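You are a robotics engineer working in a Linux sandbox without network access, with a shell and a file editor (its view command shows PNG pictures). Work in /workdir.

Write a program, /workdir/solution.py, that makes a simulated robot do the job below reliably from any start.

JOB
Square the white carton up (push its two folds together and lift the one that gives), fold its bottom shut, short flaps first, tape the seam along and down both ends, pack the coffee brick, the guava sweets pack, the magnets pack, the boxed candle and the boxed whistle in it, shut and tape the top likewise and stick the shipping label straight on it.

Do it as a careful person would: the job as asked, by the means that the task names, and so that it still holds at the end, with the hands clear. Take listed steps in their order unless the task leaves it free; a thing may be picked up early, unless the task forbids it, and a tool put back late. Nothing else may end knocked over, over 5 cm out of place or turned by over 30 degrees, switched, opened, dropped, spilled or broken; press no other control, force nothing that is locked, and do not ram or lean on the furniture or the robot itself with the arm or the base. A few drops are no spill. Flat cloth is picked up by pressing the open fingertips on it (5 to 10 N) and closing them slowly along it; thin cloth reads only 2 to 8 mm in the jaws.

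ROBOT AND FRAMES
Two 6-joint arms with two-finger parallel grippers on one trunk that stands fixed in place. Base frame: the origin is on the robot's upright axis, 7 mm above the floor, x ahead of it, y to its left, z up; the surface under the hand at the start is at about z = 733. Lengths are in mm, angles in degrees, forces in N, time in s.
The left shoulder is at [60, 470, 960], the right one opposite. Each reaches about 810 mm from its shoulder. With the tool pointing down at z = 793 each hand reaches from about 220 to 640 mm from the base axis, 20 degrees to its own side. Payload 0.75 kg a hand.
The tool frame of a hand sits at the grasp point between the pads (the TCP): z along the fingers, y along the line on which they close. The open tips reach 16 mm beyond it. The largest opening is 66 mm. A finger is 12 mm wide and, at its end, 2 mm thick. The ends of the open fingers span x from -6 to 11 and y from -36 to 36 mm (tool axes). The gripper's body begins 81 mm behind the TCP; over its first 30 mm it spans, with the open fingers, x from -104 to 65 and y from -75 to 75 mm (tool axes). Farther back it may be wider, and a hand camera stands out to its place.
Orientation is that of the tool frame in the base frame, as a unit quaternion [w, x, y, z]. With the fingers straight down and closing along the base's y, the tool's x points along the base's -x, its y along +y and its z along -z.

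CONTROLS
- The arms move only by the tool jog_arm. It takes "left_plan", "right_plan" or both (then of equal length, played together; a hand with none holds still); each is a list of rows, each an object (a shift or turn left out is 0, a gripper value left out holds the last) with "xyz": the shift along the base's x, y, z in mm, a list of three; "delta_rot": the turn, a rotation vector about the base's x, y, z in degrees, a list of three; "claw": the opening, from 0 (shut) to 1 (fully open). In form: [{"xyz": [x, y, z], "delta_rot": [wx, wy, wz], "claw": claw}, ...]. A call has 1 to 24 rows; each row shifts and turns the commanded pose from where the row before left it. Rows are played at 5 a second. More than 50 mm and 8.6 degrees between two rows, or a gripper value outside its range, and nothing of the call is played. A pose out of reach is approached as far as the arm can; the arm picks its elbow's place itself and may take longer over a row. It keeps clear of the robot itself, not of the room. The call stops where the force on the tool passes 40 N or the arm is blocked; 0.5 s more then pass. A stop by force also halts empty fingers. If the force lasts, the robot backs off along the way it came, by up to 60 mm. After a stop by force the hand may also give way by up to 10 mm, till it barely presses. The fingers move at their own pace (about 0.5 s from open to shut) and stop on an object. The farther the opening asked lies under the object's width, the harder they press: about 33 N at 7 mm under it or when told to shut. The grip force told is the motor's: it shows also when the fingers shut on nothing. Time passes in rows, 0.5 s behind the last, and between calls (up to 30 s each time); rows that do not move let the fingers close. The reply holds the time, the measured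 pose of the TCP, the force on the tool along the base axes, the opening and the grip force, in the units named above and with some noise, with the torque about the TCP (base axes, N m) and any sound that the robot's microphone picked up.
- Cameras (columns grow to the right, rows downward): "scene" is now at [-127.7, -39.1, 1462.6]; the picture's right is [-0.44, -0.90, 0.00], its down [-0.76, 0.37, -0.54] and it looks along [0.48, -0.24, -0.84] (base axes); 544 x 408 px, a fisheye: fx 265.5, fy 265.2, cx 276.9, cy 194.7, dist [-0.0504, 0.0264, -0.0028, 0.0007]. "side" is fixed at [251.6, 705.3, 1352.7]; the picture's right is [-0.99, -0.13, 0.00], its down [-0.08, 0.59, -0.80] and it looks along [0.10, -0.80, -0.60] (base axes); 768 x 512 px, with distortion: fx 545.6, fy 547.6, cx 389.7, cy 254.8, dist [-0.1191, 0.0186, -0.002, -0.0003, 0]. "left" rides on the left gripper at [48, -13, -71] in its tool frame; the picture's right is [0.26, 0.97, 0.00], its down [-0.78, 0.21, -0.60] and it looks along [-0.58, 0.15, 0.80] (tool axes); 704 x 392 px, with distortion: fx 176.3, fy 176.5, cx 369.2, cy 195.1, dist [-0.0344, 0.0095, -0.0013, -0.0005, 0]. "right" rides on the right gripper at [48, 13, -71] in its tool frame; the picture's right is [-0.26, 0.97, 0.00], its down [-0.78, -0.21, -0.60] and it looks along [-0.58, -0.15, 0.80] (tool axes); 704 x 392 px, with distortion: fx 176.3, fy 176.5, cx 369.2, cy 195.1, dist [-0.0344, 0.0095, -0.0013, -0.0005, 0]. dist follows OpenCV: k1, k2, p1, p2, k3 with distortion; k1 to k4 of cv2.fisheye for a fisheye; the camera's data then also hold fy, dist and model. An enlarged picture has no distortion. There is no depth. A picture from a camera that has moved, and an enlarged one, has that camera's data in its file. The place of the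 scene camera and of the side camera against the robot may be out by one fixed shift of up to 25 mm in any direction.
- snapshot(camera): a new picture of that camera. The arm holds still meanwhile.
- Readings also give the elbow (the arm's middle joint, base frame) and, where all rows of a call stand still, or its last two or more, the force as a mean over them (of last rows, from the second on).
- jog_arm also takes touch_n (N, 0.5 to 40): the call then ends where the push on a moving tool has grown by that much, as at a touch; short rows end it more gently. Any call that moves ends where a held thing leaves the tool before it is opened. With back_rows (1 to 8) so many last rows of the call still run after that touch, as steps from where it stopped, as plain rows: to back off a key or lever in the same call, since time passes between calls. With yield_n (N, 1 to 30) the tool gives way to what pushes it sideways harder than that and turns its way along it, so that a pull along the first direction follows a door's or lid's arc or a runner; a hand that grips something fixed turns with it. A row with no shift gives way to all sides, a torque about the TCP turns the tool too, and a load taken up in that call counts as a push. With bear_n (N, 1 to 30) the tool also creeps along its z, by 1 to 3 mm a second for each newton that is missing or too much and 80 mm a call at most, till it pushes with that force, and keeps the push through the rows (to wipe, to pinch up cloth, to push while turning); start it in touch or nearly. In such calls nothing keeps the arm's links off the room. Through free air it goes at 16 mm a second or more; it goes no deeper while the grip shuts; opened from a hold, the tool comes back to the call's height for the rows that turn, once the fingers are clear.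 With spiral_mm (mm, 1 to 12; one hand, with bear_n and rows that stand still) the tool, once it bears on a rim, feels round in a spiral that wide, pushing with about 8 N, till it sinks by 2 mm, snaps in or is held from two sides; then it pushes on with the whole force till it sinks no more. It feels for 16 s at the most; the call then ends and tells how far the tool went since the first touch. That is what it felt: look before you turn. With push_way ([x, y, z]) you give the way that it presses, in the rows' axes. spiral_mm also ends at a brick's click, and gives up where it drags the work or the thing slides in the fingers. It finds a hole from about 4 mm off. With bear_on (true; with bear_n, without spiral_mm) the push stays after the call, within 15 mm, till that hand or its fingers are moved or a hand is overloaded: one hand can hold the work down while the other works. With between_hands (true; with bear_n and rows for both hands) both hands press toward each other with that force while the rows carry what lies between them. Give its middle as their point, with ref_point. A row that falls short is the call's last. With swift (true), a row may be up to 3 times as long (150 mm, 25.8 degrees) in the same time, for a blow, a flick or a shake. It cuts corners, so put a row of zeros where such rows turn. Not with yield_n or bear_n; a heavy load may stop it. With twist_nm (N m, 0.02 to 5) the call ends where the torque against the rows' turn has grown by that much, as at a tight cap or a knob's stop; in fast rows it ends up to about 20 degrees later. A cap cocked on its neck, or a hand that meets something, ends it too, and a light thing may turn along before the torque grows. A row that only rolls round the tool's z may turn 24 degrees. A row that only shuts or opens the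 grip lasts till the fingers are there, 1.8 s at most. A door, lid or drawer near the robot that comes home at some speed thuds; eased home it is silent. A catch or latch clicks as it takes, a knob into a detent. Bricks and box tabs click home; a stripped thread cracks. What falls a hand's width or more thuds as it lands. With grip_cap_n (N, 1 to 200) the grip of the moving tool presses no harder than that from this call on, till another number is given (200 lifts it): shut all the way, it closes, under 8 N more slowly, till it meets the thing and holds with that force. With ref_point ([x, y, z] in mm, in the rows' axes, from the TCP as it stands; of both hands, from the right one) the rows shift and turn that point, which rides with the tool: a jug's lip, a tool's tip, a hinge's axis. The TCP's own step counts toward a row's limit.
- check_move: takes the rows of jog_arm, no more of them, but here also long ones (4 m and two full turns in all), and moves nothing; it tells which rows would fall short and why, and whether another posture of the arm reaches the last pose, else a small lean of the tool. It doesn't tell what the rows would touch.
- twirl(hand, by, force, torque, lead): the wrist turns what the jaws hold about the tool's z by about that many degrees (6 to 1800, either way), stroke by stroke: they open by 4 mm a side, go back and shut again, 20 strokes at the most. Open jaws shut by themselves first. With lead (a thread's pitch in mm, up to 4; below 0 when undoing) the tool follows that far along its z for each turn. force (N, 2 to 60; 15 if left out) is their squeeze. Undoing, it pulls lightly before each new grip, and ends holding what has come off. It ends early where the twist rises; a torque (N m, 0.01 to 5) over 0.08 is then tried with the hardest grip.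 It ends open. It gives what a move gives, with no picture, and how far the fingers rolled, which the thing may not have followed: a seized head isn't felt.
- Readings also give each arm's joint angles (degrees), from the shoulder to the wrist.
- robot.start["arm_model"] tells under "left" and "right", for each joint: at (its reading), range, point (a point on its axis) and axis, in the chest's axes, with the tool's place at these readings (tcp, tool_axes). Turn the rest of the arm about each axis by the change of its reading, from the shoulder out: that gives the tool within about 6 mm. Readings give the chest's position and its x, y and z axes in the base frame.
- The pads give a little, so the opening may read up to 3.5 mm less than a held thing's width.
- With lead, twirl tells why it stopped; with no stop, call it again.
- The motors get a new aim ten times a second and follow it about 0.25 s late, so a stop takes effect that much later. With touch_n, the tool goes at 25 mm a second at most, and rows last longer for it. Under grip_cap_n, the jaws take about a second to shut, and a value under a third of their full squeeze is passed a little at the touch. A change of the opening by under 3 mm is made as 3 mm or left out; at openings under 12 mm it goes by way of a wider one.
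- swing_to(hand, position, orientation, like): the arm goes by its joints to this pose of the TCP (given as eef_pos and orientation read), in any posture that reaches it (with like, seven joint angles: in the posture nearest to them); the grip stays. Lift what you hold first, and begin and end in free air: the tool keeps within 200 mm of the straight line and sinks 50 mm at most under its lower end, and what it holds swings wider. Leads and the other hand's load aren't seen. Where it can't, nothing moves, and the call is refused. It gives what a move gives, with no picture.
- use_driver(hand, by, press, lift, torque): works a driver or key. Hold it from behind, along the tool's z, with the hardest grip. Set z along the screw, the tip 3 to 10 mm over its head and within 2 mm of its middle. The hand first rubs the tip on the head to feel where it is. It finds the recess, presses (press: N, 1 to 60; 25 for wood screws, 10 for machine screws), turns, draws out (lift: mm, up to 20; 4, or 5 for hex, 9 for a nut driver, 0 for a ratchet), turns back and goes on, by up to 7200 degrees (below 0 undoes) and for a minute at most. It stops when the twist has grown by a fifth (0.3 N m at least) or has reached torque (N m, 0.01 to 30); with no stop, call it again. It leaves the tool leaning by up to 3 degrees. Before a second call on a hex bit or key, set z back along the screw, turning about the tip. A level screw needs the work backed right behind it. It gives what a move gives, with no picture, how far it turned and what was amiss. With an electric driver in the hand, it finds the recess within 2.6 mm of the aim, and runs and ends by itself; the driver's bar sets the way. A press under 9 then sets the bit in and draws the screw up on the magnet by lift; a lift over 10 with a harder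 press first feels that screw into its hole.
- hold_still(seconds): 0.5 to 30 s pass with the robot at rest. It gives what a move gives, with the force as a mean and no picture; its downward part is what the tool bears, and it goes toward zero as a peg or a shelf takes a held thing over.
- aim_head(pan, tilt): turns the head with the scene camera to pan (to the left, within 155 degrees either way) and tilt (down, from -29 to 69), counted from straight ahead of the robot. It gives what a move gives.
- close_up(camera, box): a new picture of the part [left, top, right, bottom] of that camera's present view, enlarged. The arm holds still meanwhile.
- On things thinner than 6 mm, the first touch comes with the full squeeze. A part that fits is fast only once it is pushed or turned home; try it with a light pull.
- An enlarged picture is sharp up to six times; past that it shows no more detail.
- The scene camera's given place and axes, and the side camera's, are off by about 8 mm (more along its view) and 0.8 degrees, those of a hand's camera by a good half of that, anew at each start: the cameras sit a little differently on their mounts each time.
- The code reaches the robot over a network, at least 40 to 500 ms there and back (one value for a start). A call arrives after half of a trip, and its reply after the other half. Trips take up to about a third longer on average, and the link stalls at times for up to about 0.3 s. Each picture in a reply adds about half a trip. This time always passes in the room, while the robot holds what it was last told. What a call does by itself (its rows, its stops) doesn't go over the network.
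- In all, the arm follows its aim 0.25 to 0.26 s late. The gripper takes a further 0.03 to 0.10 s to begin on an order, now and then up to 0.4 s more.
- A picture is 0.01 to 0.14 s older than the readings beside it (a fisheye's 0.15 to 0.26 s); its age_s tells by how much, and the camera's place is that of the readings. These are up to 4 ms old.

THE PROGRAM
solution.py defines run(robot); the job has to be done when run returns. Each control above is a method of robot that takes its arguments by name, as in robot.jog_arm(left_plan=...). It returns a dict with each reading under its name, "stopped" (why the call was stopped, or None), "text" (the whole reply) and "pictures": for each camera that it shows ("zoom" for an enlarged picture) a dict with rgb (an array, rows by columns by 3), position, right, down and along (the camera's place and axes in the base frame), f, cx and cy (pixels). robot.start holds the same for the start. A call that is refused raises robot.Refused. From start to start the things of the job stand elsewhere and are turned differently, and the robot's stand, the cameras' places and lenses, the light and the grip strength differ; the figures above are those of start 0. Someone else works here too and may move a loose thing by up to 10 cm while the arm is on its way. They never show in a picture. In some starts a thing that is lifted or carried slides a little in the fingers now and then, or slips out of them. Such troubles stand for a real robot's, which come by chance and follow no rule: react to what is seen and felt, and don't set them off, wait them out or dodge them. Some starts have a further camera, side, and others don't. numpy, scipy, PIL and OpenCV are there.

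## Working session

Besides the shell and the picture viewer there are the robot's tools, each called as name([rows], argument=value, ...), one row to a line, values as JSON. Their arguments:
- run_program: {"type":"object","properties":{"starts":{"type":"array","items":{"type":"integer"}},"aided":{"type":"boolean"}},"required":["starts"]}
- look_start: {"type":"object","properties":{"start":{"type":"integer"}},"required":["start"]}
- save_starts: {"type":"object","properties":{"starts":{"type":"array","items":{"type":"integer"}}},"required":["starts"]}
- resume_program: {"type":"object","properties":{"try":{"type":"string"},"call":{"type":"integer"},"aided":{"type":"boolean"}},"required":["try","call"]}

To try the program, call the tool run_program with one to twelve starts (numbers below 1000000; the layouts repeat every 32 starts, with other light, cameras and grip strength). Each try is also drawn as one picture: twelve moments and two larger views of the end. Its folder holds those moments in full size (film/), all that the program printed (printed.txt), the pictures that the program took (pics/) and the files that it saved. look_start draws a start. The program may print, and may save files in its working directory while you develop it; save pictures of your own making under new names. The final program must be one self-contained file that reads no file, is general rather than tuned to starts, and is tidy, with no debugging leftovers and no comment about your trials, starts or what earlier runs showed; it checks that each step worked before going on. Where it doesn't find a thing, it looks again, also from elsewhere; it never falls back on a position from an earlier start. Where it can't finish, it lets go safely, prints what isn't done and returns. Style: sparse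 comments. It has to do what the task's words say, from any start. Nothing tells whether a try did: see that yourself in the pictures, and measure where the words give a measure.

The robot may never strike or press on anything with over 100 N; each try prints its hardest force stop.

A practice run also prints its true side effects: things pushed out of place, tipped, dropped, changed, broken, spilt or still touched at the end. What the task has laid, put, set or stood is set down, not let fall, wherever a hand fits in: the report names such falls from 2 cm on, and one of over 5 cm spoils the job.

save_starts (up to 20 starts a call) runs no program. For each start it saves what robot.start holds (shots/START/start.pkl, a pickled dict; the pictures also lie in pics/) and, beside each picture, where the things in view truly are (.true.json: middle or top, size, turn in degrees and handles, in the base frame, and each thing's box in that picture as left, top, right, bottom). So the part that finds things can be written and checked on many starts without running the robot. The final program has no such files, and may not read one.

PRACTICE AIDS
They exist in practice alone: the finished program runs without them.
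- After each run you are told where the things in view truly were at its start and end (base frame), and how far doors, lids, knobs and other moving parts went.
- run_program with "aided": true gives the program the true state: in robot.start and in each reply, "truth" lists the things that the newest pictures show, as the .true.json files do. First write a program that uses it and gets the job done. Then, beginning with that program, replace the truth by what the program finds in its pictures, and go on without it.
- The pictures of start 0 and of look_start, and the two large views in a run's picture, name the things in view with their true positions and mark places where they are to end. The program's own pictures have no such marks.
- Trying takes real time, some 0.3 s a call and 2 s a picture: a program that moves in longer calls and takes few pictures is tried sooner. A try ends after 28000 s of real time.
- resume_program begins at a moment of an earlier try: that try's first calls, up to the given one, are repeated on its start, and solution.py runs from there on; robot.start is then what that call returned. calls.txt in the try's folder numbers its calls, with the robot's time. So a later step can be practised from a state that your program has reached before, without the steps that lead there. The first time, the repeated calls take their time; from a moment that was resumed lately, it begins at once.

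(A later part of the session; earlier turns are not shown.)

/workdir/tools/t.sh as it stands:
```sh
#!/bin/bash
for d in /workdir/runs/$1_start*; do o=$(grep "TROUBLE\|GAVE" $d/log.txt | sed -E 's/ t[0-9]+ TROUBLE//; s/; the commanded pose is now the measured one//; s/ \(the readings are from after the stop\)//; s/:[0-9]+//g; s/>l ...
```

run_program(starts=[145,151,152,153,154,155,156,157,158,159,161,146], aided=true)

```text
start 145: the program ran to its end; ended at 1671 s after 761 calls; force stops 0; side effects: none; picture: runs/122_start145/film.png
truly, at the start (base frame, mm): white carton middle [360.0, 6.0, 742.0], turned -86.0 degrees; coffee brick middle [354.0, 302.0, 758.0], turned -94.0 degrees; white carton inside top [315.0, 3.0, 828.0], turned -86.0 degrees; guava sweets pack middle [429.0, 219.0, 755.0], turned -113.0 degrees; magnets pack middle [564.0, 157.0, 752.0], turned 87.0 degrees; boxed candle middle [565.0, 302.0, 759.0], turned -95.0 degrees; boxed whistle middle [592.0, 27.0, 757.0], turned 121.0 degrees; shipping label middle [558.0, -275.0, 815.0], turned -82.0 degrees; white carton back wall middle [370.0, -164.0, 751.0], turned to 178.0 degrees (shut 90.0, open 0.0); white carton back bottom flap middle [277.0, -170.0, 751.0], turned to 0.0 degrees (shut 90.0, open 0.0); white carton front bottom flap middle [266.0, 0.0, 742.0], turned to 0.0 degrees (shut 90.0, open 0.0); white carton back top flap middle [464.0, -158.0, 751.0], turned to 0.0 degrees (shut 90.0, open 0.0); white carton left wall middle [358.0, 41.0, 748.0], turned to 2.0 degrees (shut 90.0, open 0.0); white carton left bottom flap middle [268.0, 35.0, 748.0], turned to 0.0 degrees (shut 90.0, open 0.0); white carton front top flap middle [453.0,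 11.0, 742.0], turned to 0.0 degrees (shut 90.0, open 0.0); white carton left top flap middle [447.0, 46.0, 748.0], turned to 0.0 degrees (shut 90.0, open 0.0)
truly, at the end (base frame, mm): white carton middle [431.0, -51.0, 792.0], turned -71.0 degrees; coffee brick middle [366.0, -18.0, 765.0], turned 110.0 degrees; white carton inside top [349.0, -80.0, 748.0], turned -71.0 degrees; guava sweets pack middle [404.0, -125.0, 762.0], turned -72.0 degrees; magnets pack middle [368.0, -22.0, 795.0], turned -73.0 degrees; boxed candle middle [299.0, -39.0, 766.0], turned 107.0 degrees; boxed whistle middle [329.0, -135.0, 764.0], turned 118.0 degrees; shipping label middle [315.0, -96.0, 845.0], turned 19.0 degrees; red tape gun middle [374.0, -467.0, 769.0], turned 7.0 degrees; white carton right top flap middle [374.0, -158.0, 839.0], turned to 89.9 degrees (shut 90.0, open 0.0); white carton right wall middle [390.0, -198.0, 792.0], turned to 87.7 degrees (shut 90.0, open 0.0)
truly, parts that move: white carton back wall turns from 90 (shut) to 0 (open) degrees: 178 at the start, 84.6 to 178 on the way, 92.3 at the end; white carton back bottom flap turns from 90 (shut) to 0 (open) degrees: 0 at the start, -1.3 to 90.3 on the way, 90 at the end; white carton front bottom flap turns from 90 (shut) to 0 (open) degrees: 0 at the start, -2.2 to 90.3 on the way, 90 at the end; white carton back top flap turns from 90 (shut) to 0 (open) degrees: 0 at the start, 0 to 90.3 on the way, 90.1 at the end; white carton left wall turns from 90 (shut) to 0 (open) degrees: 2 at the start, 2 to 95.5 on the way, 87.7 at the end; white carton left bottom flap turns from 90 (shut) to 0 (open) degrees: 0 at the start, 0 to 94.1 on the way, 89.7 at the end; white carton front top flap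 turns from 90 (shut) to 0 (open) degrees: 0 at the start, -2.2 to 90.3 on the way, 90.1 at the end; white carton left top flap turns from 90 (shut) to 0 (open) degrees: 0 at the start, 0 to 94.3 on the way, 89.8 at the end
Failed('the label is not to be seen')

start 151: the program ran to its end; ended at 1482 s after 617 calls; force stops 0; side effects: none; picture: runs/122_start151/film.png
truly, at the start (base frame, mm): white carton middle [384.0, -21.0, 734.0], turned -101.0 degrees; coffee brick middle [410.0, 253.0, 750.0], turned -165.0 degrees; white carton inside top [340.0, -12.0, 820.0], turned -101.0 degrees; guava sweets pack middle [661.0, 194.0, 747.0], turned -116.0 degrees; magnets pack middle [513.0, 206.0, 744.0], turned 174.0 degrees; boxed candle middle [547.0, -100.0, 751.0], turned 70.0 degrees; boxed whistle middle [467.0, 124.0, 749.0], turned -26.0 degrees; shipping label middle [551.0, -283.0, 807.0], turned -101.0 degrees; white carton back wall middle [351.0, -187.0, 743.0], turned to 178.0 degrees (shut 90.0, open 0.0); white carton back bottom flap middle [259.0, -169.0, 743.0], turned to 0.0 degrees (shut 90.0, open 0.0); white carton left wall middle [390.0, 14.0, 740.0], turned to 2.0 degrees (shut 90.0, open 0.0); white carton left bottom flap middle [302.0, 31.0, 740.0], turned to 0.0 degrees (shut 90.0, open 0.0); white carton front bottom flap middle [292.0, -2.0, 734.0], turned to 0.0 degrees (shut 90.0, open 0.0); white carton back top flap middle [443.0, -205.0, 743.0], turned to 0.0 degrees (shut 90.0, open 0.0); white carton left top flap middle [479.0, -3.0, 740.0], turned to 0.0 degrees (shut 90.0, open 0.0); white carton front top flap middle [476.0, -39.0, 734.0], turned to 0.0 degrees (shut 90.0, open 0.0)
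truly, at the end (base frame, mm): white carton middle [428.0, -13.0, 784.0], turned -69.0 degrees; coffee brick middle [359.0, 20.0, 757.0], turned 110.0 degrees; white carton inside top [348.0, -45.0, 740.0], turned -69.0 degrees; guava sweets pack middle [402.0, -84.0, 754.0], turned 112.0 degrees; magnets pack middle [360.0, 19.0, 787.0], turned -69.0 degrees; boxed candle middle [293.0, -8.0, 758.0], turned 110.0 degrees; boxed whistle middle [329.0, -97.0, 756.0], turned -61.0 degrees; shipping label middle [309.0, -63.0, 837.0], turned 22.0 degrees; red tape gun middle [349.0, -450.0, 761.0], turned 0.0 degrees
truly, parts that move: white carton back wall turns from 90 (shut) to 0 (open) degrees: 178 at the start, 84.6 to 178 on the way, 92.3 at the end; white carton back bottom flap turns from 90 (shut) to 0 (open) degrees: 0 at the start, -1.1 to 90.3 on the way, 90 at the end; white carton left wall turns from 90 (shut) to 0 (open) degrees: 2 at the start, 2 to 95.4 on the way, 87.7 at the end; white carton left bottom flap turns from 90 (shut) to 0 (open) degrees: 0 at the start, 0 to 93 on the way, 89.7 at the end; white carton front bottom flap turns from 90 (shut) to 0 (open) degrees: 0 at the start, -2.3 to 90.3 on the way, 90 at the end; white carton back top flap turns from 90 (shut) to 0 (open) degrees: 0 at the start, -1 to 90.3 on the way, 90.2 at the end; white carton left top flap turns from 90 (shut) to 0 (open) degrees: 0 at the start, 0 to 94.8 on the way, 89.9 at the end; white carton front top flap turns from 90 (shut) to 0 (open) degrees: 0 at the start, -1.3 to 90.3 on the way, 90.2 at the end

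start 152: the program ran to its end; ended at 1320 s after 618 calls; force stops 0; side effects: none; picture: runs/122_start152/film.png
truly, at the start (base frame, mm): white carton middle [345.0, 18.0, 750.0], turned -77.0 degrees; coffee brick middle [311.0, 240.0, 767.0], turned -94.0 degrees; white carton inside top [301.0, 8.0, 837.0], turned -77.0 degrees; guava sweets pack middle [528.0, 241.0, 764.0], turned 4.0 degrees; magnets pack middle [571.0, 63.0, 761.0], turned 42.0 degrees; boxed candle middle [348.0, 372.0, 768.0], turned 169.0 degrees; boxed whistle middle [646.0, 154.0, 766.0], turned -101.0 degrees; shipping label middle [645.0, -213.0, 824.0], turned -77.0 degrees; white carton back wall middle [382.0, -148.0, 760.0], turned to 178.0 degrees (shut 90.0, open 0.0); white carton left wall middle [337.0, 52.0, 757.0], turned to 2.0 degrees (shut 90.0, open 0.0); white carton front bottom flap middle [253.0, -3.0, 750.0], turned to 0.0 degrees (shut 90.0, open 0.0); white carton back bottom flap middle [290.0, -169.0, 760.0], turned to 0.0 degrees (shut 90.0, open 0.0); white carton left bottom flap middle [249.0, 32.0, 757.0], turned to 0.0 degrees (shut 90.0, open 0.0); white carton front top flap middle [436.0, 38.0, 750.0], turned to 0.0 degrees (shut 90.0, open 0.0); white carton back top flap middle [473.0, -128.0, 760.0], turned to 0.0 degrees (shut 90.0, open 0.0); white carton left top flap middle [425.0, 72.0, 757.0], turned to 0.0 degrees (shut 90.0, open 0.0)
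truly, at the end (base frame, mm): white carton middle [428.0, -40.0, 801.0], turned -70.0 degrees; coffee brick middle [363.0, -7.0, 774.0], turned 111.0 degrees; white carton inside top [346.0, -70.0, 756.0], turned -70.0 degrees; guava sweets pack middle [399.0, -112.0, 771.0], turned -71.0 degrees; magnets pack middle [363.0, -9.0, 804.0], turned 109.0 degrees; boxed candle middle [296.0, -33.0, 775.0], turned 108.0 degrees; boxed whistle middle [327.0, -122.0, 773.0], turned -70.0 degrees; shipping label middle [308.0, -87.0, 854.0], turned 20.0 degrees; red tape gun middle [472.0, -438.0, 778.0], turned 26.0 degrees; white carton right top flap middle [373.0, -148.0, 848.0], turned to 89.9 degrees (shut 90.0, open 0.0); white carton right wall middle [389.0, -188.0, 801.0], turned to 87.7 degrees (shut 90.0, open 0.0)
truly, parts that move: white carton back wall turns from 90 (shut) to 0 (open) degrees: 178 at the start, 85.7 to 178 on the way, 92.3 at the end; white carton left wall turns from 90 (shut) to 0 (open) degrees: 2 at the start, 2 to 94.3 on the way, 87.7 at the end; white carton front bottom flap turns from 90 (shut) to 0 (open) degrees: 0 at the start, -2.5 to 90.1 on the way, 90 at the end; white carton back bottom flap turns from 90 (shut) to 0 (open) degrees: 0 at the start, -0.7 to 90.3 on the way, 90 at the end; white carton left bottom flap turns from 90 (shut) to 0 (open) degrees: 0 at the start, 0 to 93.9 on the way, 89.7 at the end; white carton front top flap turns from 90 (shut) to 0 (open) degrees: 0 at the start, -1.2 to 90.3 on the way, 90.2 at the end; white carton back top flap turns from 90 (shut) to 0 (open) degrees: 0 at the start, 0 to 90.3 on the way, 90.2 at the end; white carton left top flap turns from 90 (shut) to 0 (open)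 degrees: 0 at the start, -0.7 to 94.9 on the way, 89.9 at the end

start 153: the program ran to its end; ended at 1178 s after 630 calls; force stops 0; side effects: none; picture: runs/122_start153/film.png
truly, at the start (base frame, mm): white carton middle [395.0, 13.0, 742.0], turned -90.0 degrees; coffee brick middle [256.0, 289.0, 758.0], turned -104.0 degrees; white carton inside top [351.0, 13.0, 829.0], turned -90.0 degrees; guava sweets pack middle [348.0, 287.0, 755.0], turned -90.0 degrees; magnets pack middle [485.0, 209.0, 752.0], turned 142.0 degrees; boxed candle middle [566.0, 366.0, 759.0], turned -109.0 degrees; boxed whistle middle [623.0, 103.0, 757.0], turned -153.0 degrees; shipping label middle [568.0, -212.0, 815.0], turned -81.0 degrees; white carton back bottom flap middle [301.0, -157.0, 752.0], turned to 0.0 degrees (shut 90.0, open 0.0); white carton back wall middle [395.0, -157.0, 752.0], turned to 178.0 degrees (shut 90.0, open 0.0); white carton front bottom flap middle [301.0, 12.0, 742.0], turned to 0.0 degrees (shut 90.0, open 0.0); white carton left bottom flap middle [305.0, 48.0, 749.0], turned to 0.0 degrees (shut 90.0, open 0.0); white carton left wall middle [395.0, 48.0, 749.0], turned to 2.0 degrees (shut 90.0, open 0.0); white carton back top flap middle [489.0, -157.0, 752.0], turned to 0.0 degrees (shut 90.0, open 0.0); white carton front top flap middle [489.0, 13.0, 742.0], turned to 0.0 degrees (shut 90.0, open 0.0); white carton left top flap middle [485.0, 48.0, 749.0], turned to 0.0 degrees (shut 90.0, open 0.0)
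truly, at the end (base frame, mm): white carton middle [423.0, -43.0, 793.0], turned -69.0 degrees; coffee brick middle [354.0, -11.0, 765.0], turned 111.0 degrees; white carton inside top [342.0, -75.0, 748.0], turned -69.0 degrees; guava sweets pack middle [393.0, -117.0, 762.0], turned -70.0 degrees; magnets pack middle [355.0, -14.0, 795.0], turned 112.0 degrees; boxed candle middle [287.0, -40.0, 766.0], turned 108.0 degrees; boxed whistle middle [324.0, -129.0, 764.0], turned -60.0 degrees; shipping label middle [308.0, -92.0, 845.0], turned 22.0 degrees; red tape gun middle [506.0, -415.0, 769.0], turned -10.0 degrees; white carton right top flap middle [370.0, -152.0, 840.0], turned to 89.9 degrees (shut 90.0, open 0.0); white carton right wall middle [387.0, -191.0, 793.0], turned to 87.7 degrees (shut 90.0, open 0.0)
truly, parts that move: white carton back bottom flap turns from 90 (shut) to 0 (open) degrees: 0 at the start, -1 to 90.3 on the way, 90 at the end; white carton back wall turns from 90 (shut) to 0 (open) degrees: 178 at the start, 83.5 to 178 on the way, 92.3 at the end; white carton front bottom flap turns from 90 (shut) to 0 (open) degrees: 0 at the start, -2.3 to 90.3 on the way, 90 at the end; white carton left bottom flap turns from 90 (shut) to 0 (open) degrees: 0 at the start, 0 to 93.3 on the way, 89.7 at the end; white carton left wall turns from 90 (shut) to 0 (open) degrees: 2 at the start, 2 to 96.5 on the way, 87.7 at the end; white carton back top flap turns from 90 (shut) to 0 (open) degrees: 0 at the start, -0.3 to 90.2 on the way, 90.2 at the end; white carton front top flap turns from 90 (shut) to 0 (open) degrees: 0 at the start, -1.1 to 90.3 on the way, 90.2 at the end; white carton left top flap turns from 90 (shut) to 0 (open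) degrees: 0 at the start, 0 to 94.8 on the way, 89.9 at the end

start 154: the program ran to its end; ended at 1317 s after 686 calls; force stops 0; side effects: none; picture: runs/122_start154/film.png
truly, at the start (base frame, mm): white carton middle [328.0, 127.0, 741.0], turned -88.0 degrees; coffee brick middle [263.0, 316.0, 758.0], turned 77.0 degrees; white carton inside top [283.0, 126.0, 828.0], turned -88.0 degrees; guava sweets pack middle [501.0, 290.0, 755.0], turned 170.0 degrees; magnets pack middle [332.0, 463.0, 752.0], turned -79.0 degrees; boxed candle middle [534.0, 440.0, 759.0], turned -81.0 degrees; boxed whistle middle [549.0, 101.0, 757.0], turned -11.0 degrees; shipping label middle [614.0, -105.0, 815.0], turned -82.0 degrees; red tape gun middle [488.0, -350.0, 769.0], turned 40.0 degrees; white carton left top flap middle [416.0, 166.0, 748.0], turned to 0.0 degrees (shut 90.0, open 0.0); white carton left wall middle [326.0, 162.0, 748.0], turned to 2.0 degrees (shut 90.0, open 0.0); white carton front top flap middle [421.0, 131.0, 741.0], turned to 0.0 degrees (shut 90.0, open 0.0); white carton left bottom flap middle [236.0, 159.0, 748.0], turned to 0.0 degrees (shut 90.0, open 0.0); leaflet middle [722.0, 293.0, 872.0], turned -84.0 degrees; white carton front bottom flap middle [234.0, 124.0, 741.0], turned to 0.0 degrees (shut 90.0, open 0.0)
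truly, at the end (base frame, mm): white carton middle [424.0, 69.0, 792.0], turned -72.0 degrees; coffee brick middle [357.0, 107.0, 765.0], turned -71.0 degrees; white carton inside top [341.0, 42.0, 747.0], turned -72.0 degrees; guava sweets pack middle [390.0, -1.0, 762.0], turned -73.0 degrees; magnets pack middle [357.0, 105.0, 795.0], turned 109.0 degrees; boxed candle middle [290.0, 83.0, 766.0], turned 109.0 degrees; boxed whistle middle [321.0, -12.0, 764.0], turned -63.0 degrees; shipping label middle [309.0, 23.0, 845.0], turned 18.0 degrees; red tape gun middle [478.0, -319.0, 769.0], turned 31.0 degrees
truly, parts that move: white carton left top flap turns from 90 (shut) to 0 (open) degrees: 0 at the start, -1.8 to 93.4 on the way, 89.9 at the end; white carton left wall turns from 90 (shut) to 0 (open) degrees: 2 at the start, 2 to 95.7 on the way, 87.7 at the end; white carton front top flap turns from 90 (shut) to 0 (open) degrees: 0 at the start, -1.3 to 90.3 on the way, 90.2 at the end; white carton left bottom flap turns from 90 (shut) to 0 (open) degrees: 0 at the start, 0 to 93.3 on the way, 89.7 at the end; white carton front bottom flap turns from 90 (shut) to 0 (open) degrees: 0 at the start, -3.4 to 90.3 on the way, 90 at the end; white carton right wall turns from 90 (shut) to 0 (open) degrees: 2 at the start, 2 to 95.7 on the way, 87.7 at the end; white carton right top flap turns from 90 (shut) to 0 (open) degrees: -0 at the start, -5 to 122.6 on the way, 89.9 at the end; white carton back top flap turns from 90 (shut) to 0 (open) degrees: 0 at the start, -0.2 to 90.3 on the way, 90.2 at the end

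start 155: the program ran to its end; ended at 1350 s after 665 calls; force stops 0; side effects: none; picture: runs/122_start155/film.png
truly, at the start (base frame, mm): white carton middle [345.0, -7.0, 732.0], turned -86.0 degrees; coffee brick middle [601.0, 193.0, 749.0], turned -13.0 degrees; white carton inside top [301.0, -10.0, 819.0], turned -86.0 degrees; guava sweets pack middle [640.0, 293.0, 746.0], turned -180.0 degrees; magnets pack middle [625.0, 72.0, 743.0], turned 106.0 degrees; boxed candle middle [338.0, 203.0, 750.0], turned -23.0 degrees; boxed whistle middle [487.0, 201.0, 748.0], turned 85.0 degrees; shipping label middle [581.0, -284.0, 806.0], turned -121.0 degrees; white carton back bottom flap middle [262.0, -183.0, 742.0], turned to 0.0 degrees (shut 90.0, open 0.0); white carton front bottom flap middle [251.0, -13.0, 732.0], turned to 0.0 degrees (shut 90.0, open 0.0); white carton back wall middle [356.0, -177.0, 742.0], turned to 178.0 degrees (shut 90.0, open 0.0); white carton left bottom flap middle [253.0, 22.0, 739.0], turned to 0.0 degrees (shut 90.0, open 0.0); white carton left wall middle [343.0, 28.0, 739.0], turned to 2.0 degrees (shut 90.0, open 0.0); white carton back top flap middle [449.0, -171.0, 742.0], turned to 0.0 degrees (shut 90.0, open 0.0); white carton front top flap middle [439.0, -1.0, 732.0], turned to 0.0 degrees (shut 90.0, open 0.0); white carton left top flap middle [433.0, 33.0, 739.0], turned to 0.0 degrees (shut 90.0, open 0.0)
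truly, at the end (base frame, mm): white carton middle [426.0, 1.0, 783.0], turned -79.0 degrees; coffee brick middle [363.0, 45.0, 756.0], turned 103.0 degrees; white carton inside top [341.0, -16.0, 738.0], turned -79.0 degrees; guava sweets pack middle [389.0, -62.0, 753.0], turned 102.0 degrees; magnets pack middle [366.0, 43.0, 786.0], turned -78.0 degrees; boxed candle middle [293.0, 31.0, 757.0], turned 103.0 degrees; boxed whistle middle [319.0, -67.0, 755.0], turned 110.0 degrees; shipping label middle [307.0, -27.0, 836.0], turned 11.0 degrees; red tape gun middle [396.0, -426.0, 760.0], turned -10.0 degrees
truly, parts that move: white carton back bottom flap turns from 90 (shut) to 0 (open) degrees: 0 at the start, -0.8 to 90.3 on the way, 90 at the end; white carton front bottom flap turns from 90 (shut) to 0 (open) degrees: 0 at the start, -2.1 to 90.3 on the way, 90 at the end; white carton back wall turns from 90 (shut) to 0 (open) degrees: 178 at the start, 84.2 to 178 on the way, 91.9 at the end; white carton left bottom flap turns from 90 (shut) to 0 (open) degrees: 0 at the start, 0 to 93 on the way, 89.7 at the end; white carton left wall turns from 90 (shut) to 0 (open) degrees: 2 at the start, 2 to 95.8 on the way, 88.1 at the end; white carton back top flap turns from 90 (shut) to 0 (open) degrees: 0 at the start, -0.3 to 90.3 on the way, 90.2 at the end; white carton front top flap turns from 90 (shut) to 0 (open) degrees: 0 at the start, -1.6 to 90.3 on the way, 90.2 at the end; white carton left top flap turns from 90 (shut) to 0 (open) degrees: 0 at the start, -0.5 to 94.3 on the way, 89.9 at the end

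start 156: the program ran to its end; ended at 1558 s after 769 calls; force stops 0; side effects: none; picture: runs/122_start156/film.png
truly, at the start (base frame, mm): white carton middle [420.0, -140.0, 732.0], turned -104.0 degrees; coffee brick middle [367.0, 105.0, 748.0], turned -104.0 degrees; white carton inside top [377.0, -129.0, 819.0], turned -104.0 degrees; guava sweets pack middle [454.0, 84.0, 745.0], turned -104.0 degrees; magnets pack middle [539.0, 53.0, 742.0], turned -102.0 degrees; boxed candle middle [653.0, 119.0, 749.0], turned 39.0 degrees; boxed whistle middle [597.0, -247.0, 747.0], turned -21.0 degrees; shipping label middle [576.0, -409.0, 805.0], turned -104.0 degrees; white carton back wall middle [380.0, -305.0, 742.0], turned to 178.0 degrees (shut 90.0, open 0.0); white carton back bottom flap middle [289.0, -282.0, 742.0], turned to 0.0 degrees (shut 90.0, open 0.0); white carton back top flap middle [471.0, -327.0, 742.0], turned to 0.0 degrees (shut 90.0, open 0.0); white carton front bottom flap middle [329.0, -117.0, 732.0], turned to 0.0 degrees (shut 90.0, open 0.0); white carton left wall middle [429.0, -105.0, 739.0], turned to 2.0 degrees (shut 90.0, open 0.0); white carton left bottom flap middle [341.0, -84.0, 739.0], turned to 0.0 degrees (shut 90.0, open 0.0); white carton front top flap middle [512.0, -162.0, 732.0], turned to 0.0 degrees (shut 90.0, open 0.0); white carton left top flap middle [516.0, -127.0, 739.0], turned to 0.0 degrees (shut 90.0, open 0.0)
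truly, at the end (base frame, mm): white carton middle [491.0, -48.0, 783.0], turned -72.0 degrees; coffee brick middle [422.0, -15.0, 755.0], turned 108.0 degrees; white carton inside top [408.0, -75.0, 738.0], turned -72.0 degrees; guava sweets pack middle [462.0, -117.0, 752.0], turned -75.0 degrees; magnets pack middle [422.0, -15.0, 785.0], turned -71.0 degrees; boxed candle middle [353.0, -37.0, 756.0], turned 107.0 degrees; boxed whistle middle [389.0, -128.0, 754.0], turned -73.0 degrees; shipping label middle [373.0, -90.0, 835.0], turned 19.0 degrees; red tape gun middle [355.0, -568.0, 759.0], turned -3.0 degrees
truly, parts that move: white carton back wall turns from 90 (shut) to 0 (open) degrees: 178 at the start, 88.2 to 178 on the way, 91.5 at the end; white carton back bottom flap turns from 90 (shut) to 0 (open) degrees: 0 at the start, -1.1 to 90.3 on the way, 90 at the end; white carton back top flap turns from 90 (shut) to 0 (open) degrees: 0 at the start, -1 to 90.3 on the way, 90.2 at the end; white carton front bottom flap turns from 90 (shut) to 0 (open) degrees: 0 at the start, -2.5 to 90.3 on the way, 90 at the end; white carton left wall turns from 90 (shut) to 0 (open) degrees: 2 at the start, 2 to 91.8 on the way, 88.5 at the end; white carton left bottom flap turns from 90 (shut) to 0 (open) degrees: 0 at the start, 0 to 94 on the way, 89.7 at the end; white carton front top flap turns from 90 (shut) to 0 (open) degrees: 0 at the start, -0.6 to 90.3 on the way, 90.2 at the end; white carton left top flap turns from 90 (shut) to 0 (open) degrees: 0 at the start, -0.1 to 90.7 on the way, 89.9 at the end

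start 157: the program ran to its end; ended at 1149 s after 609 calls; force stops 0; side effects: none; picture: runs/122_start157/film.png
truly, at the start (base frame, mm): white carton middle [438.0, 76.0, 737.0], turned -111.0 degrees; coffee brick middle [246.0, 283.0, 753.0], turned -76.0 degrees; white carton inside top [397.0, 93.0, 824.0], turned -111.0 degrees; guava sweets pack middle [328.0, 432.0, 750.0], turned 104.0 degrees; magnets pack middle [354.0, 306.0, 747.0], turned 115.0 degrees; boxed candle middle [458.0, 441.0, 754.0], turned -100.0 degrees; boxed whistle middle [653.0, 172.0, 752.0], turned -25.0 degrees; shipping label middle [633.0, -91.0, 810.0], turned -85.0 degrees; red tape gun middle [518.0, -336.0, 764.0], turned 38.0 degrees; white carton left bottom flap middle [367.0, 142.0, 744.0], turned to 0.0 degrees (shut 90.0, open 0.0); white carton left wall middle [451.0, 109.0, 744.0], turned to 2.0 degrees (shut 90.0, open 0.0); white carton front bottom flap middle [351.0, 111.0, 737.0], turned to 0.0 degrees (shut 90.0, open 0.0)
truly, at the end (base frame, mm): white carton middle [434.0, 66.0, 788.0], turned -74.0 degrees; coffee brick middle [373.0, 106.0, 760.0], turned -71.0 degrees; white carton inside top [351.0, 42.0, 743.0], turned -74.0 degrees; guava sweets pack middle [403.0, -4.0, 757.0], turned 106.0 degrees; magnets pack middle [371.0, 101.0, 790.0], turned 108.0 degrees; boxed candle middle [304.0, 83.0, 761.0], turned -74.0 degrees; boxed whistle middle [329.0, -10.0, 759.0], turned -74.0 degrees; shipping label middle [316.0, 29.0, 840.0], turned 16.0 degrees
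truly, parts that move: white carton left bottom flap turns from 90 (shut) to 0 (open) degrees: 0 at the start, 0 to 96.3 on the way, 89.7 at the end; white carton left wall turns from 90 (shut) to 0 (open) degrees: 2 at the start, 2 to 94.2 on the way, 87.7 at the end; white carton front bottom flap turns from 90 (shut) to 0 (open) degrees: 0 at the start, -2.1 to 90.3 on the way, 90 at the end; white carton right top flap turns from 90 (shut) to 0 (open) degrees: -0 at the start, -3.7 to 123.8 on the way, 90 at the end; white carton right wall turns from 90 (shut) to 0 (open) degrees: 2 at the start, 2 to 89.4 on the way, 87.7 at the end; white carton back top flap turns from 90 (shut) to 0 (open) degrees: 0 at the start, -1 to 90.3 on the way, 90.3 at the end; white carton back wall turns from 90 (shut) to 0 (open) degrees: 178 at the start, 85.8 to 178 on the way, 92.3 at the end; white carton right bottom flap turns from 90 (shut) to 0 (open) degrees: -0 at the start, -0 to 123.6 on the way, 89.7 at the end

start 158: the program ran to its end; ended at 1451 s after 653 calls; force stops 0; side effects: none; picture: runs/122_start158/film.png
truly, at the start (base frame, mm): white carton middle [368.0, -60.0, 745.0], turned -76.0 degrees; coffee brick middle [316.0, 168.0, 762.0], turned -97.0 degrees; white carton inside top [325.0, -71.0, 832.0], turned -76.0 degrees; guava sweets pack middle [392.0, 150.0, 759.0], turned -101.0 degrees; magnets pack middle [530.0, 173.0, 756.0], turned -165.0 degrees; boxed candle middle [540.0, 258.0, 763.0], turned 3.0 degrees; boxed whistle middle [653.0, 212.0, 761.0], turned -140.0 degrees; shipping label middle [601.0, -312.0, 819.0], turned -109.0 degrees; white carton front bottom flap middle [277.0, -83.0, 745.0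], turned to 0.0 degrees (shut 90.0, open 0.0); white carton left bottom flap middle [272.0, -48.0, 752.0], turned to 0.0 degrees (shut 90.0, open 0.0); white carton left wall middle [360.0, -26.0, 752.0], turned to 2.0 degrees (shut 90.0, open 0.0); white carton back bottom flap middle [320.0, -247.0, 755.0], turned to 0.0 degrees (shut 90.0, open 0.0); white carton back wall middle [410.0, -224.0, 755.0], turned to 178.0 degrees (shut 90.0, open 0.0); white carton left top flap middle [447.0, -3.0, 752.0], turned to 0.0 degrees (shut 90.0, open 0.0); white carton front top flap middle [459.0, -36.0, 745.0], turned to 0.0 degrees (shut 90.0, open 0.0); white carton back top flap middle [501.0, -201.0, 755.0], turned to 0.0 degrees (shut 90.0, open 0.0)
truly, at the end (base frame, mm): white carton middle [445.0, -45.0, 796.0], turned -71.0 degrees; coffee brick middle [379.0, -12.0, 769.0], turned 111.0 degrees; white carton inside top [363.0, -74.0, 751.0], turned -71.0 degrees; guava sweets pack middle [416.0, -116.0, 766.0], turned -70.0 degrees; magnets pack middle [378.0, -14.0, 799.0], turned 108.0 degrees; boxed candle middle [313.0, -38.0, 770.0], turned -72.0 degrees; boxed whistle middle [345.0, -128.0, 768.0], turned -63.0 degrees; shipping label middle [327.0, -91.0, 849.0], turned 20.0 degrees; red tape gun middle [495.0, -534.0, 773.0], turned 3.0 degrees; white carton right top flap middle [389.0, -152.0, 843.0], turned to 90.0 degrees (shut 90.0, open 0.0); white carton right wall middle [404.0, -192.0, 796.0], turned to 87.7 degrees (shut 90.0, open 0.0)
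truly, parts that move: white carton front bottom flap turns from 90 (shut) to 0 (open) degrees: 0 at the start, -2.3 to 90.3 on the way, 90 at the end; white carton left bottom flap turns from 90 (shut) to 0 (open) degrees: 0 at the start, 0 to 93.7 on the way, 89.7 at the end; white carton left wall turns from 90 (shut) to 0 (open) degrees: 2 at the start, 2 to 96.1 on the way, 87.7 at the end; white carton back bottom flap turns from 90 (shut) to 0 (open) degrees: 0 at the start, -1.1 to 90.3 on the way, 90 at the end; white carton back wall turns from 90 (shut) to 0 (open) degrees: 178 at the start, 84 to 178 on the way, 92.3 at the end; white carton left top flap turns from 90 (shut) to 0 (open) degrees: 0 at the start, 0 to 93.9 on the way, 89.9 at the end; white carton front top flap turns from 90 (shut) to 0 (open) degrees: 0 at the start, -1.4 to 90.3 on the way, 90.2 at the end; white carton back top flap turns from 90 (shut) to 0 (open) degrees: 0 at the start, -0.5 to 90.3 on the way, 90.2 at the end

start 159: the program ran to its end; ended at 1304 s after 728 calls; force stops 0; side effects: none; picture: runs/122_start159/film.png
truly, at the start (base frame, mm): white carton middle [374.0, -89.0, 743.0], turned -62.0 degrees; coffee brick middle [293.0, 126.0, 759.0], turned -81.0 degrees; white carton inside top [335.0, -109.0, 830.0], turned -62.0 degrees; guava sweets pack middle [381.0, 139.0, 756.0], turned -95.0 degrees; magnets pack middle [508.0, 183.0, 753.0], turned -61.0 degrees; boxed candle middle [478.0, 265.0, 760.0], turned 178.0 degrees; boxed whistle middle [550.0, 21.0, 758.0], turned -78.0 degrees; shipping label middle [667.0, -286.0, 817.0], turned -69.0 degrees; white carton back bottom flap middle [370.0, -283.0, 753.0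], turned to 0.0 degrees (shut 90.0, open 0.0); white carton back wall middle [453.0, -239.0, 753.0], turned to 178.0 degrees (shut 90.0, open 0.0); white carton front bottom flap middle [291.0, -132.0, 743.0], turned to 0.0 degrees (shut 90.0, open 0.0); white carton left top flap middle [438.0, -16.0, 750.0], turned to 0.0 degrees (shut 90.0, open 0.0); white carton left wall middle [358.0, -57.0, 750.0], turned to 2.0 degrees (shut 90.0, open 0.0); white carton left bottom flap middle [278.0, -99.0, 750.0], turned to 0.0 degrees (shut 90.0, open 0.0); white carton back top flap middle [536.0, -196.0, 753.0], turned to 0.0 degrees (shut 90.0, open 0.0); white carton front top flap middle [458.0, -45.0, 743.0], turned to 0.0 degrees (shut 90.0, open 0.0)
truly, at the end (base frame, mm): white carton middle [434.0, -53.0, 794.0], turned -69.0 degrees; coffee brick middle [369.0, -17.0, 766.0], turned 114.0 degrees; white carton inside top [353.0, -84.0, 749.0], turned -69.0 degrees; guava sweets pack middle [404.0, -126.0, 763.0], turned -69.0 degrees; magnets pack middle [368.0, -24.0, 809.0], turned -69.0 degrees; boxed candle middle [302.0, -47.0, 767.0], turned 111.0 degrees; boxed whistle middle [333.0, -138.0, 765.0], turned -63.0 degrees; shipping label middle [316.0, -99.0, 846.0], turned 21.0 degrees; red tape gun middle [492.0, -519.0, 770.0], turned 10.0 degrees; white carton right top flap middle [380.0, -161.0, 841.0], turned to 89.9 degrees (shut 90.0, open 0.0); white carton right wall middle [397.0, -201.0, 794.0], turned to 87.7 degrees (shut 90.0, open 0.0)
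truly, parts that move: white carton back bottom flap turns from 90 (shut) to 0 (open) degrees: 0 at the start, -1 to 90.3 on the way, 90 at the end; white carton back wall turns from 90 (shut) to 0 (open) degrees: 178 at the start, 84.3 to 178 on the way, 92.3 at the end; white carton front bottom flap turns from 90 (shut) to 0 (open) degrees: 0 at the start, -2.2 to 90.3 on the way, 90 at the end; white carton left top flap turns from 90 (shut) to 0 (open) degrees: 0 at the start, -0.4 to 93.1 on the way, 89.9 at the end; white carton left wall turns from 90 (shut) to 0 (open) degrees: 2 at the start, 2 to 95.7 on the way, 87.7 at the end; white carton left bottom flap turns from 90 (shut) to 0 (open) degrees: 0 at the start, 0 to 94.8 on the way, 89.7 at the end; white carton back top flap turns from 90 (shut) to 0 (open) degrees: 0 at the start, -0.5 to 90.3 on the way, 90.2 at the end; white carton front top flap turns from 90 (shut) to 0 (open) degrees: 0 at the start, -2.1 to 90.3 on the way, 90.2 at the end

start 161: the program ran to its end; ended at 1463 s after 730 calls; force stops 0; side effects: none; picture: runs/122_start161/film.png
truly, at the start (base frame, mm): coffee brick middle [365.0, 309.0, 762.0], turned -56.0 degrees; white carton inside top [389.0, 1.0, 833.0], turned -100.0 degrees; guava sweets pack middle [524.0, 325.0, 759.0], turned 149.0 degrees; magnets pack middle [521.0, 165.0, 756.0], turned 177.0 degrees; boxed candle middle [633.0, 269.0, 763.0], turned 73.0 degrees; boxed whistle middle [641.0, 83.0, 761.0], turned -138.0 degrees; shipping label middle [708.0, -240.0, 819.0], turned -105.0 degrees; white carton front bottom flap middle [340.0, 9.0, 746.0], turned to 0.0 degrees (shut 90.0, open 0.0); white carton back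 bottom flap middle [311.0, -158.0, 756.0], turned to 0.0 degrees (shut 90.0, open 0.0); white carton left bottom flap middle [350.0, 43.0, 753.0], turned to 0.0 degrees (shut 90.0, open 0.0); white carton back wall middle [404.0, -174.0, 756.0], turned to 178.0 degrees (shut 90.0, open 0.0); white carton left wall middle [438.0, 28.0, 753.0], turned to 2.0 degrees (shut 90.0, open 0.0); white carton right bottom flap middle [309.0, -193.0, 749.0], turned to -0.0 degrees (shut 90.0, open 0.0); white carton right wall middle [398.0, -209.0, 749.0], turned to 2.0 degrees (shut 90.0, open 0.0); white carton front top flap middle [525.0, -22.0, 746.0], turned to 0.0 degrees (shut 90.0, open 0.0); white carton left top flap middle [527.0, 13.0, 753.0], turned to 0.0 degrees (shut 90.0, open 0.0)
truly, at the end (base frame, mm): white carton middle [465.0, -29.0, 796.0], turned -79.0 degrees; coffee brick middle [404.0, 12.0, 769.0], turned 102.0 degrees; white carton inside top [380.0, -46.0, 752.0], turned -79.0 degrees; guava sweets pack middle [426.0, -98.0, 766.0], turned 102.0 degrees; magnets pack middle [415.0, 12.0, 799.0], turned -77.0 degrees; boxed candle middle [328.0, -14.0, 770.0], turned -75.0 degrees; boxed whistle middle [354.0, -98.0, 768.0], turned -72.0 degrees; shipping label middle [344.0, -58.0, 849.0], turned 12.0 degrees; red tape gun middle [467.0, -388.0, 773.0], turned 12.0 degrees
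truly, parts that move: white carton front bottom flap turns from 90 (shut) to 0 (open) degrees: 0 at the start, -1.9 to 90.3 on the way, 90 at the end; white carton back bottom flap turns from 90 (shut) to 0 (open) degrees: 0 at the start, -1 to 90.3 on the way, 90 at the end; white carton left bottom flap turns from 90 (shut) to 0 (open) degrees: 0 at the start, 0 to 95 on the way, 89.7 at the end; white carton back wall turns from 90 (shut) to 0 (open) degrees: 178 at the start, 83.2 to 178 on the way, 92.2 at the end; white carton left wall turns from 90 (shut) to 0 (open) degrees: 2 at the start, 2 to 96.8 on the way, 87.8 at the end; white carton right bottom flap turns from 90 (shut) to 0 (open) degrees: -0 at the start, -0 to 122 on the way, 89.7 at the end; white carton right wall turns from 90 (shut) to 0 (open) degrees: 2 at the start, 2 to 96.8 on the way, 87.8 at the end; white carton front top flap turns from 90 (shut) to 0 (open) degrees: 0 at the start, -1.2 to 90.3 on the way, 90.2 at the end

start 146: the program ran to its end; ended at 1416 s after 543 calls; force stops 0; side effects: none; picture: runs/122_start146/film.png
truly, at the start (base frame, mm): white carton middle [327.0, -284.0, 749.0], turned -150.0 degrees; coffee brick middle [398.0, -70.0, 765.0], turned -120.0 degrees; white carton inside top [305.0, -245.0, 836.0], turned -150.0 degrees; guava sweets pack middle [491.0, -130.0, 762.0], turned -81.0 degrees; magnets pack middle [693.0, -171.0, 759.0], turned 149.0 degrees; boxed candle middle [549.0, -215.0, 766.0], turned 48.0 degrees; boxed whistle middle [535.0, -392.0, 764.0], turned -80.0 degrees; shipping label middle [346.0, -566.0, 822.0], turned -139.0 degrees; white carton back top flap middle [227.0, -450.0, 759.0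], turned to 0.0 degrees (shut 90.0, open 0.0); white carton back wall middle [180.0, -369.0, 759.0], turned to 178.0 degrees (shut 90.0, open 0.0); white carton back bottom flap middle [133.0, -288.0, 759.0], turned to 0.0 degrees (shut 90.0, open 0.0); label feeder middle [363.0, -586.0, 785.0], turned -139.0 degrees; white carton front top flap middle [374.0, -365.0, 749.0], turned to 0.0 degrees (shut 90.0, open 0.0); red tape gun middle [78.0, -684.0, 780.0], turned -49.0 degrees; white carton left top flap middle [403.0, -344.0, 756.0], turned to 0.0 degrees (shut 90.0, open 0.0); white carton left wall middle [358.0, -266.0, 756.0], turned to 2.0 degrees (shut 90.0, open 0.0)
truly, at the end (base frame, mm): white carton middle [327.0, -284.0, 749.0], turned -150.0 degrees; coffee brick middle [398.0, -70.0, 765.0], turned -120.0 degrees; white carton inside top [305.0, -245.0, 836.0], turned -150.0 degrees; guava sweets pack middle [491.0, -130.0, 762.0], turned -81.0 degrees; magnets pack middle [693.0, -171.0, 759.0], turned 149.0 degrees; boxed candle middle [549.0, -215.0, 766.0], turned 48.0 degrees; boxed whistle middle [535.0, -392.0, 764.0], turned -80.0 degrees; shipping label middle [346.0, -566.0, 822.0], turned -139.0 degrees; label feeder middle [363.0, -586.0, 785.0], turned -139.0 degrees; white carton back top flap middle [227.0, -450.0, 759.0], turned to 0.0 degrees (shut 90.0, open 0.0); white carton front top flap middle [374.0, -365.0, 749.0], turned to 0.0 degrees (shut 90.0, open 0.0); white carton back wall middle [180.0, -369.0, 759.0], turned to 178.0 degrees (shut 90.0, open 0.0); white carton left top flap middle [403.0, -344.0, 756.0], turned to 0.0 degrees (shut 90.0, open 0.0); white carton left wall middle [358.0, -266.0, 756.0],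 turned to 2.0 degrees (shut 90.0, open 0.0); white carton back bottom flap middle [133.0, -288.0, 759.0], turned to 0.0 degrees (shut 90.0, open 0.0); red tape gun middle [80.0, -687.0, 780.0], turned -49.0 degrees
truly, parts that move: white carton back top flap turns from 90 (shut) to 0 (open) degrees: 0 at the start, 0 to 0 on the way, 0 at the end; white carton back wall turns from 90 (shut) to 0 (open) degrees: 178 at the start, 178 to 178 on the way, 178 at the end; white carton back bottom flap turns from 90 (shut) to 0 (open) degrees: 0 at the start, 0 to 0 on the way, 0 at the end; white carton front top flap turns from 90 (shut) to 0 (open) degrees: 0 at the start, 0 to 0 on the way, 0 at the end; white carton left top flap turns from 90 (shut) to 0 (open) degrees: 0 at the start, 0 to 0 on the way, 0 at the end; white carton left wall turns from 90 (shut) to 0 (open) degrees: 2 at the start, 2 to 2 on the way, 2 at the end; white carton left bottom flap turns from 90 (shut) to 0 (open) degrees: 0 at the start, 0 to 0 on the way, 0 at the end; white carton front bottom flap turns from 90 (shut) to 0 (open) degrees: 0 at the start, 0 to 0 on the way, 0 at the end
Failed('the tape gun is not to be seen')
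```

```bash
cd /workdir && tools/t.sh 122 | head -100 && cat src/u_main.py
```

```text
== 145
642 the label is not to be seen stick_label>see_stuck_label
661 the label is not to be seen stick_label>see_stuck_label
680 the label is not to be seen stick_label>see_stuck_label
699 the label is not to be seen stick_label>see_stuck_label
718 the label is not to be seen stick_label>see_stuck_label
737 the label is not to be seen stick_label>see_stuck_label
756 the label is not to be seen stick_label>see_stuck_label
761 t1671 GAVE UP Failed('the label is not to be seen') main>attempt>stick_label>see_stuck_label
== 146
60 the tape gun is not to be seen survey>survey>see_gun
118 the tape gun is not to be seen survey>survey>see_gun
176 the tape gun is not to be seen survey>survey>see_gun
234 the tape gun is not to be seen survey>survey>see_gun
315 the tape gun is not to be seen survey>survey>see_gun
401 the tape gun is not to be seen survey>survey>see_gun
487 the tape gun is not to be seen survey>survey>see_gun
543 t1416 GAVE UP Failed('the tape gun is not to be seen') main>attempt>survey>survey>see_gun
== 154
122 the carton did not turn with the hands stand_up>lift_carton>carry
== 155
463 a move was stopped in row 7 (left hand): the arm was blocked shut_flaps>fold_flaps>sweep>move
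== 156
49 the magnets pack is not to be seen make_room>move_aside>pick>see_thing
95 a move was stopped in row 6 (left hand): the held thing left the tool make_room>move_aside>pick
== 159
438 the magnets pack is not to be seen fill>pack_one>pick>see_thing
467 the magnets pack is not in the fingers fill>pack_one>move_aside>pick
== 161
317 the guava sweets pack is not to be seen fill>pack_one>pick>see_thing
436 the boxed candle is not in the carton fill>pack_one
# ---------------------------------------------------------------- the job


def survey(job):
    job.survey()
    choose_places(job)


def open_carton(job):
    if lying(job.carton) and (abs(job.skew) > 12 or max(job.upper[0], job.lower[0]) < 20):
        bring(job, slide_carton, job.places["squaring"], 16)
        square_up(job)


def stand_up(job):
    open_carton(job)
    if lying(job.carton):
        lift_carton(job, job.places["work"])


def shut_flaps(job):
    work = job.places["work"]
    if job.lower.any() and job.upper.max() < 15:
        bring(job, drag_open_carton, work, 14)
    if job.upper.min() < CREASED:
        return_gun(job)
        bring(job, lift_carton, work, 32)
        fold_flaps(job)
    if distance_from(job.carton, work + TAPING_SHIFT) > 55:
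        return_gun(job)
        bring(job, slide_carton, work, 22)


def tape_seam(job):
    left, right = job.body.arms
    if not job.tape_laid:
        if not job.gun_held:
            ready_gun(job, 70)
        shut_flaps(job)
        if not job.gun_held:
            pick_gun(job)
        if right.load and right.width > DEEP_WIDTH:
            pass_gun(job)
        if left.load:
            take_gun_deep(job)
        lay_tape(job)
        job.tape_laid = True
    return_gun(job)
    face_ends(job)
    taped, job.tape_laid = seam_is_taped(job), False
    if not taped:
        raise Failed("the tape does not cover the seam and both ends")


def fill(job):
    """What only the right hand reaches is packed with the carton on that side."""
    for place in "packing", "work", "packing":
        if left_to_pack(job):
            bring(job, drag_open_carton, job.places[place], 35)
        for _ in range(15):
            if not (left_to_pack(job) and pack_one(job)):
                break
    if left_to_pack(job):
        raise Failed(f"no hand can take the {left_to_pack(job)[0]} to the carton")


def stick_label(job):
    if job.label_grip is None:
        take_label(job)
    if not job.label_laid:
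        lay_label(job)
    press_label(job)
    job.park()
    if abs(heading(job.see_stuck_label()[:3, 0])) > 12:
        raise Failed("the label is not straight")


def tidy_up(job):
    return_gun(job)
    ready_gun(job, 35)
    job.park()


STEPS = {"find the things": survey, "make room": make_room, "square the carton up": open_carton, "stand it up": stand_up,
         "fold its bottom shut": shut_flaps, "tape its bottom": tape_seam, "turn it over": turn_over, "pack it": fill,
         "fold its top shut": shut_flaps, "tape its top": tape_seam, "stick the label on": stick_label, "put the tape gun back": tidy_up}


def let_go(job):
    """Frees the hands that hold nothing aloft, and backs them off."""
    body = job.body
    body.call("hold_still", seconds=1)
    for arm in body.arms:
        if arm.opening > 0 or arm.width < 6 and (job.label_grip is None or job.label_laid):
            arm.held, arm.load, arm.bends = Arm.held, None, Arm.bends
        if not len(arm.held) and joint_distance(arm.aim, PARKED) > 10:
            body.grip(arm, 55 if 1 < arm.width < 6 else min(arm.width + 12, OPENING))
            any(succeeds(partial(body.line, arm, T, step=12)) for T in (backed(arm.target, 60), shifted(arm.target, 60 * Z)))


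def recover(job):
    let_go(job)
    with suppress(Failed):
        job.see_carton(by=fit_flaps)
    if job.carried and len(job.carried[1].held):
        put(job, *job.carried, job.things[job.carried[0]][0], 70)
    job.carried = None
    job.park()
    job.look_round()


def attempt(job, step, tries=12):
    for k in range(tries):
        try:
            if k:
                recover(job)
            return step(job)
        except Exception:
            log("TROUBLE", *last_trouble())
            if k == tries - 1:
                raise


def give_up(job):
    for action in (recover, return_gun, let_go, Job.park):
        with suppress(Exception):
            action(job)


def run(robot):
    job, to_do = None, list(STEPS)
    try:
        body = Body(robot)
        job = Job(body, calibrate(body))
        while to_do:
            attempt(job, STEPS[to_do[0]])
            del to_do[0]
    except Exception as trouble:
        if job:
            give_up(job)
        print(f"Not done: {', '.join(to_do)} ({trouble}).")
```

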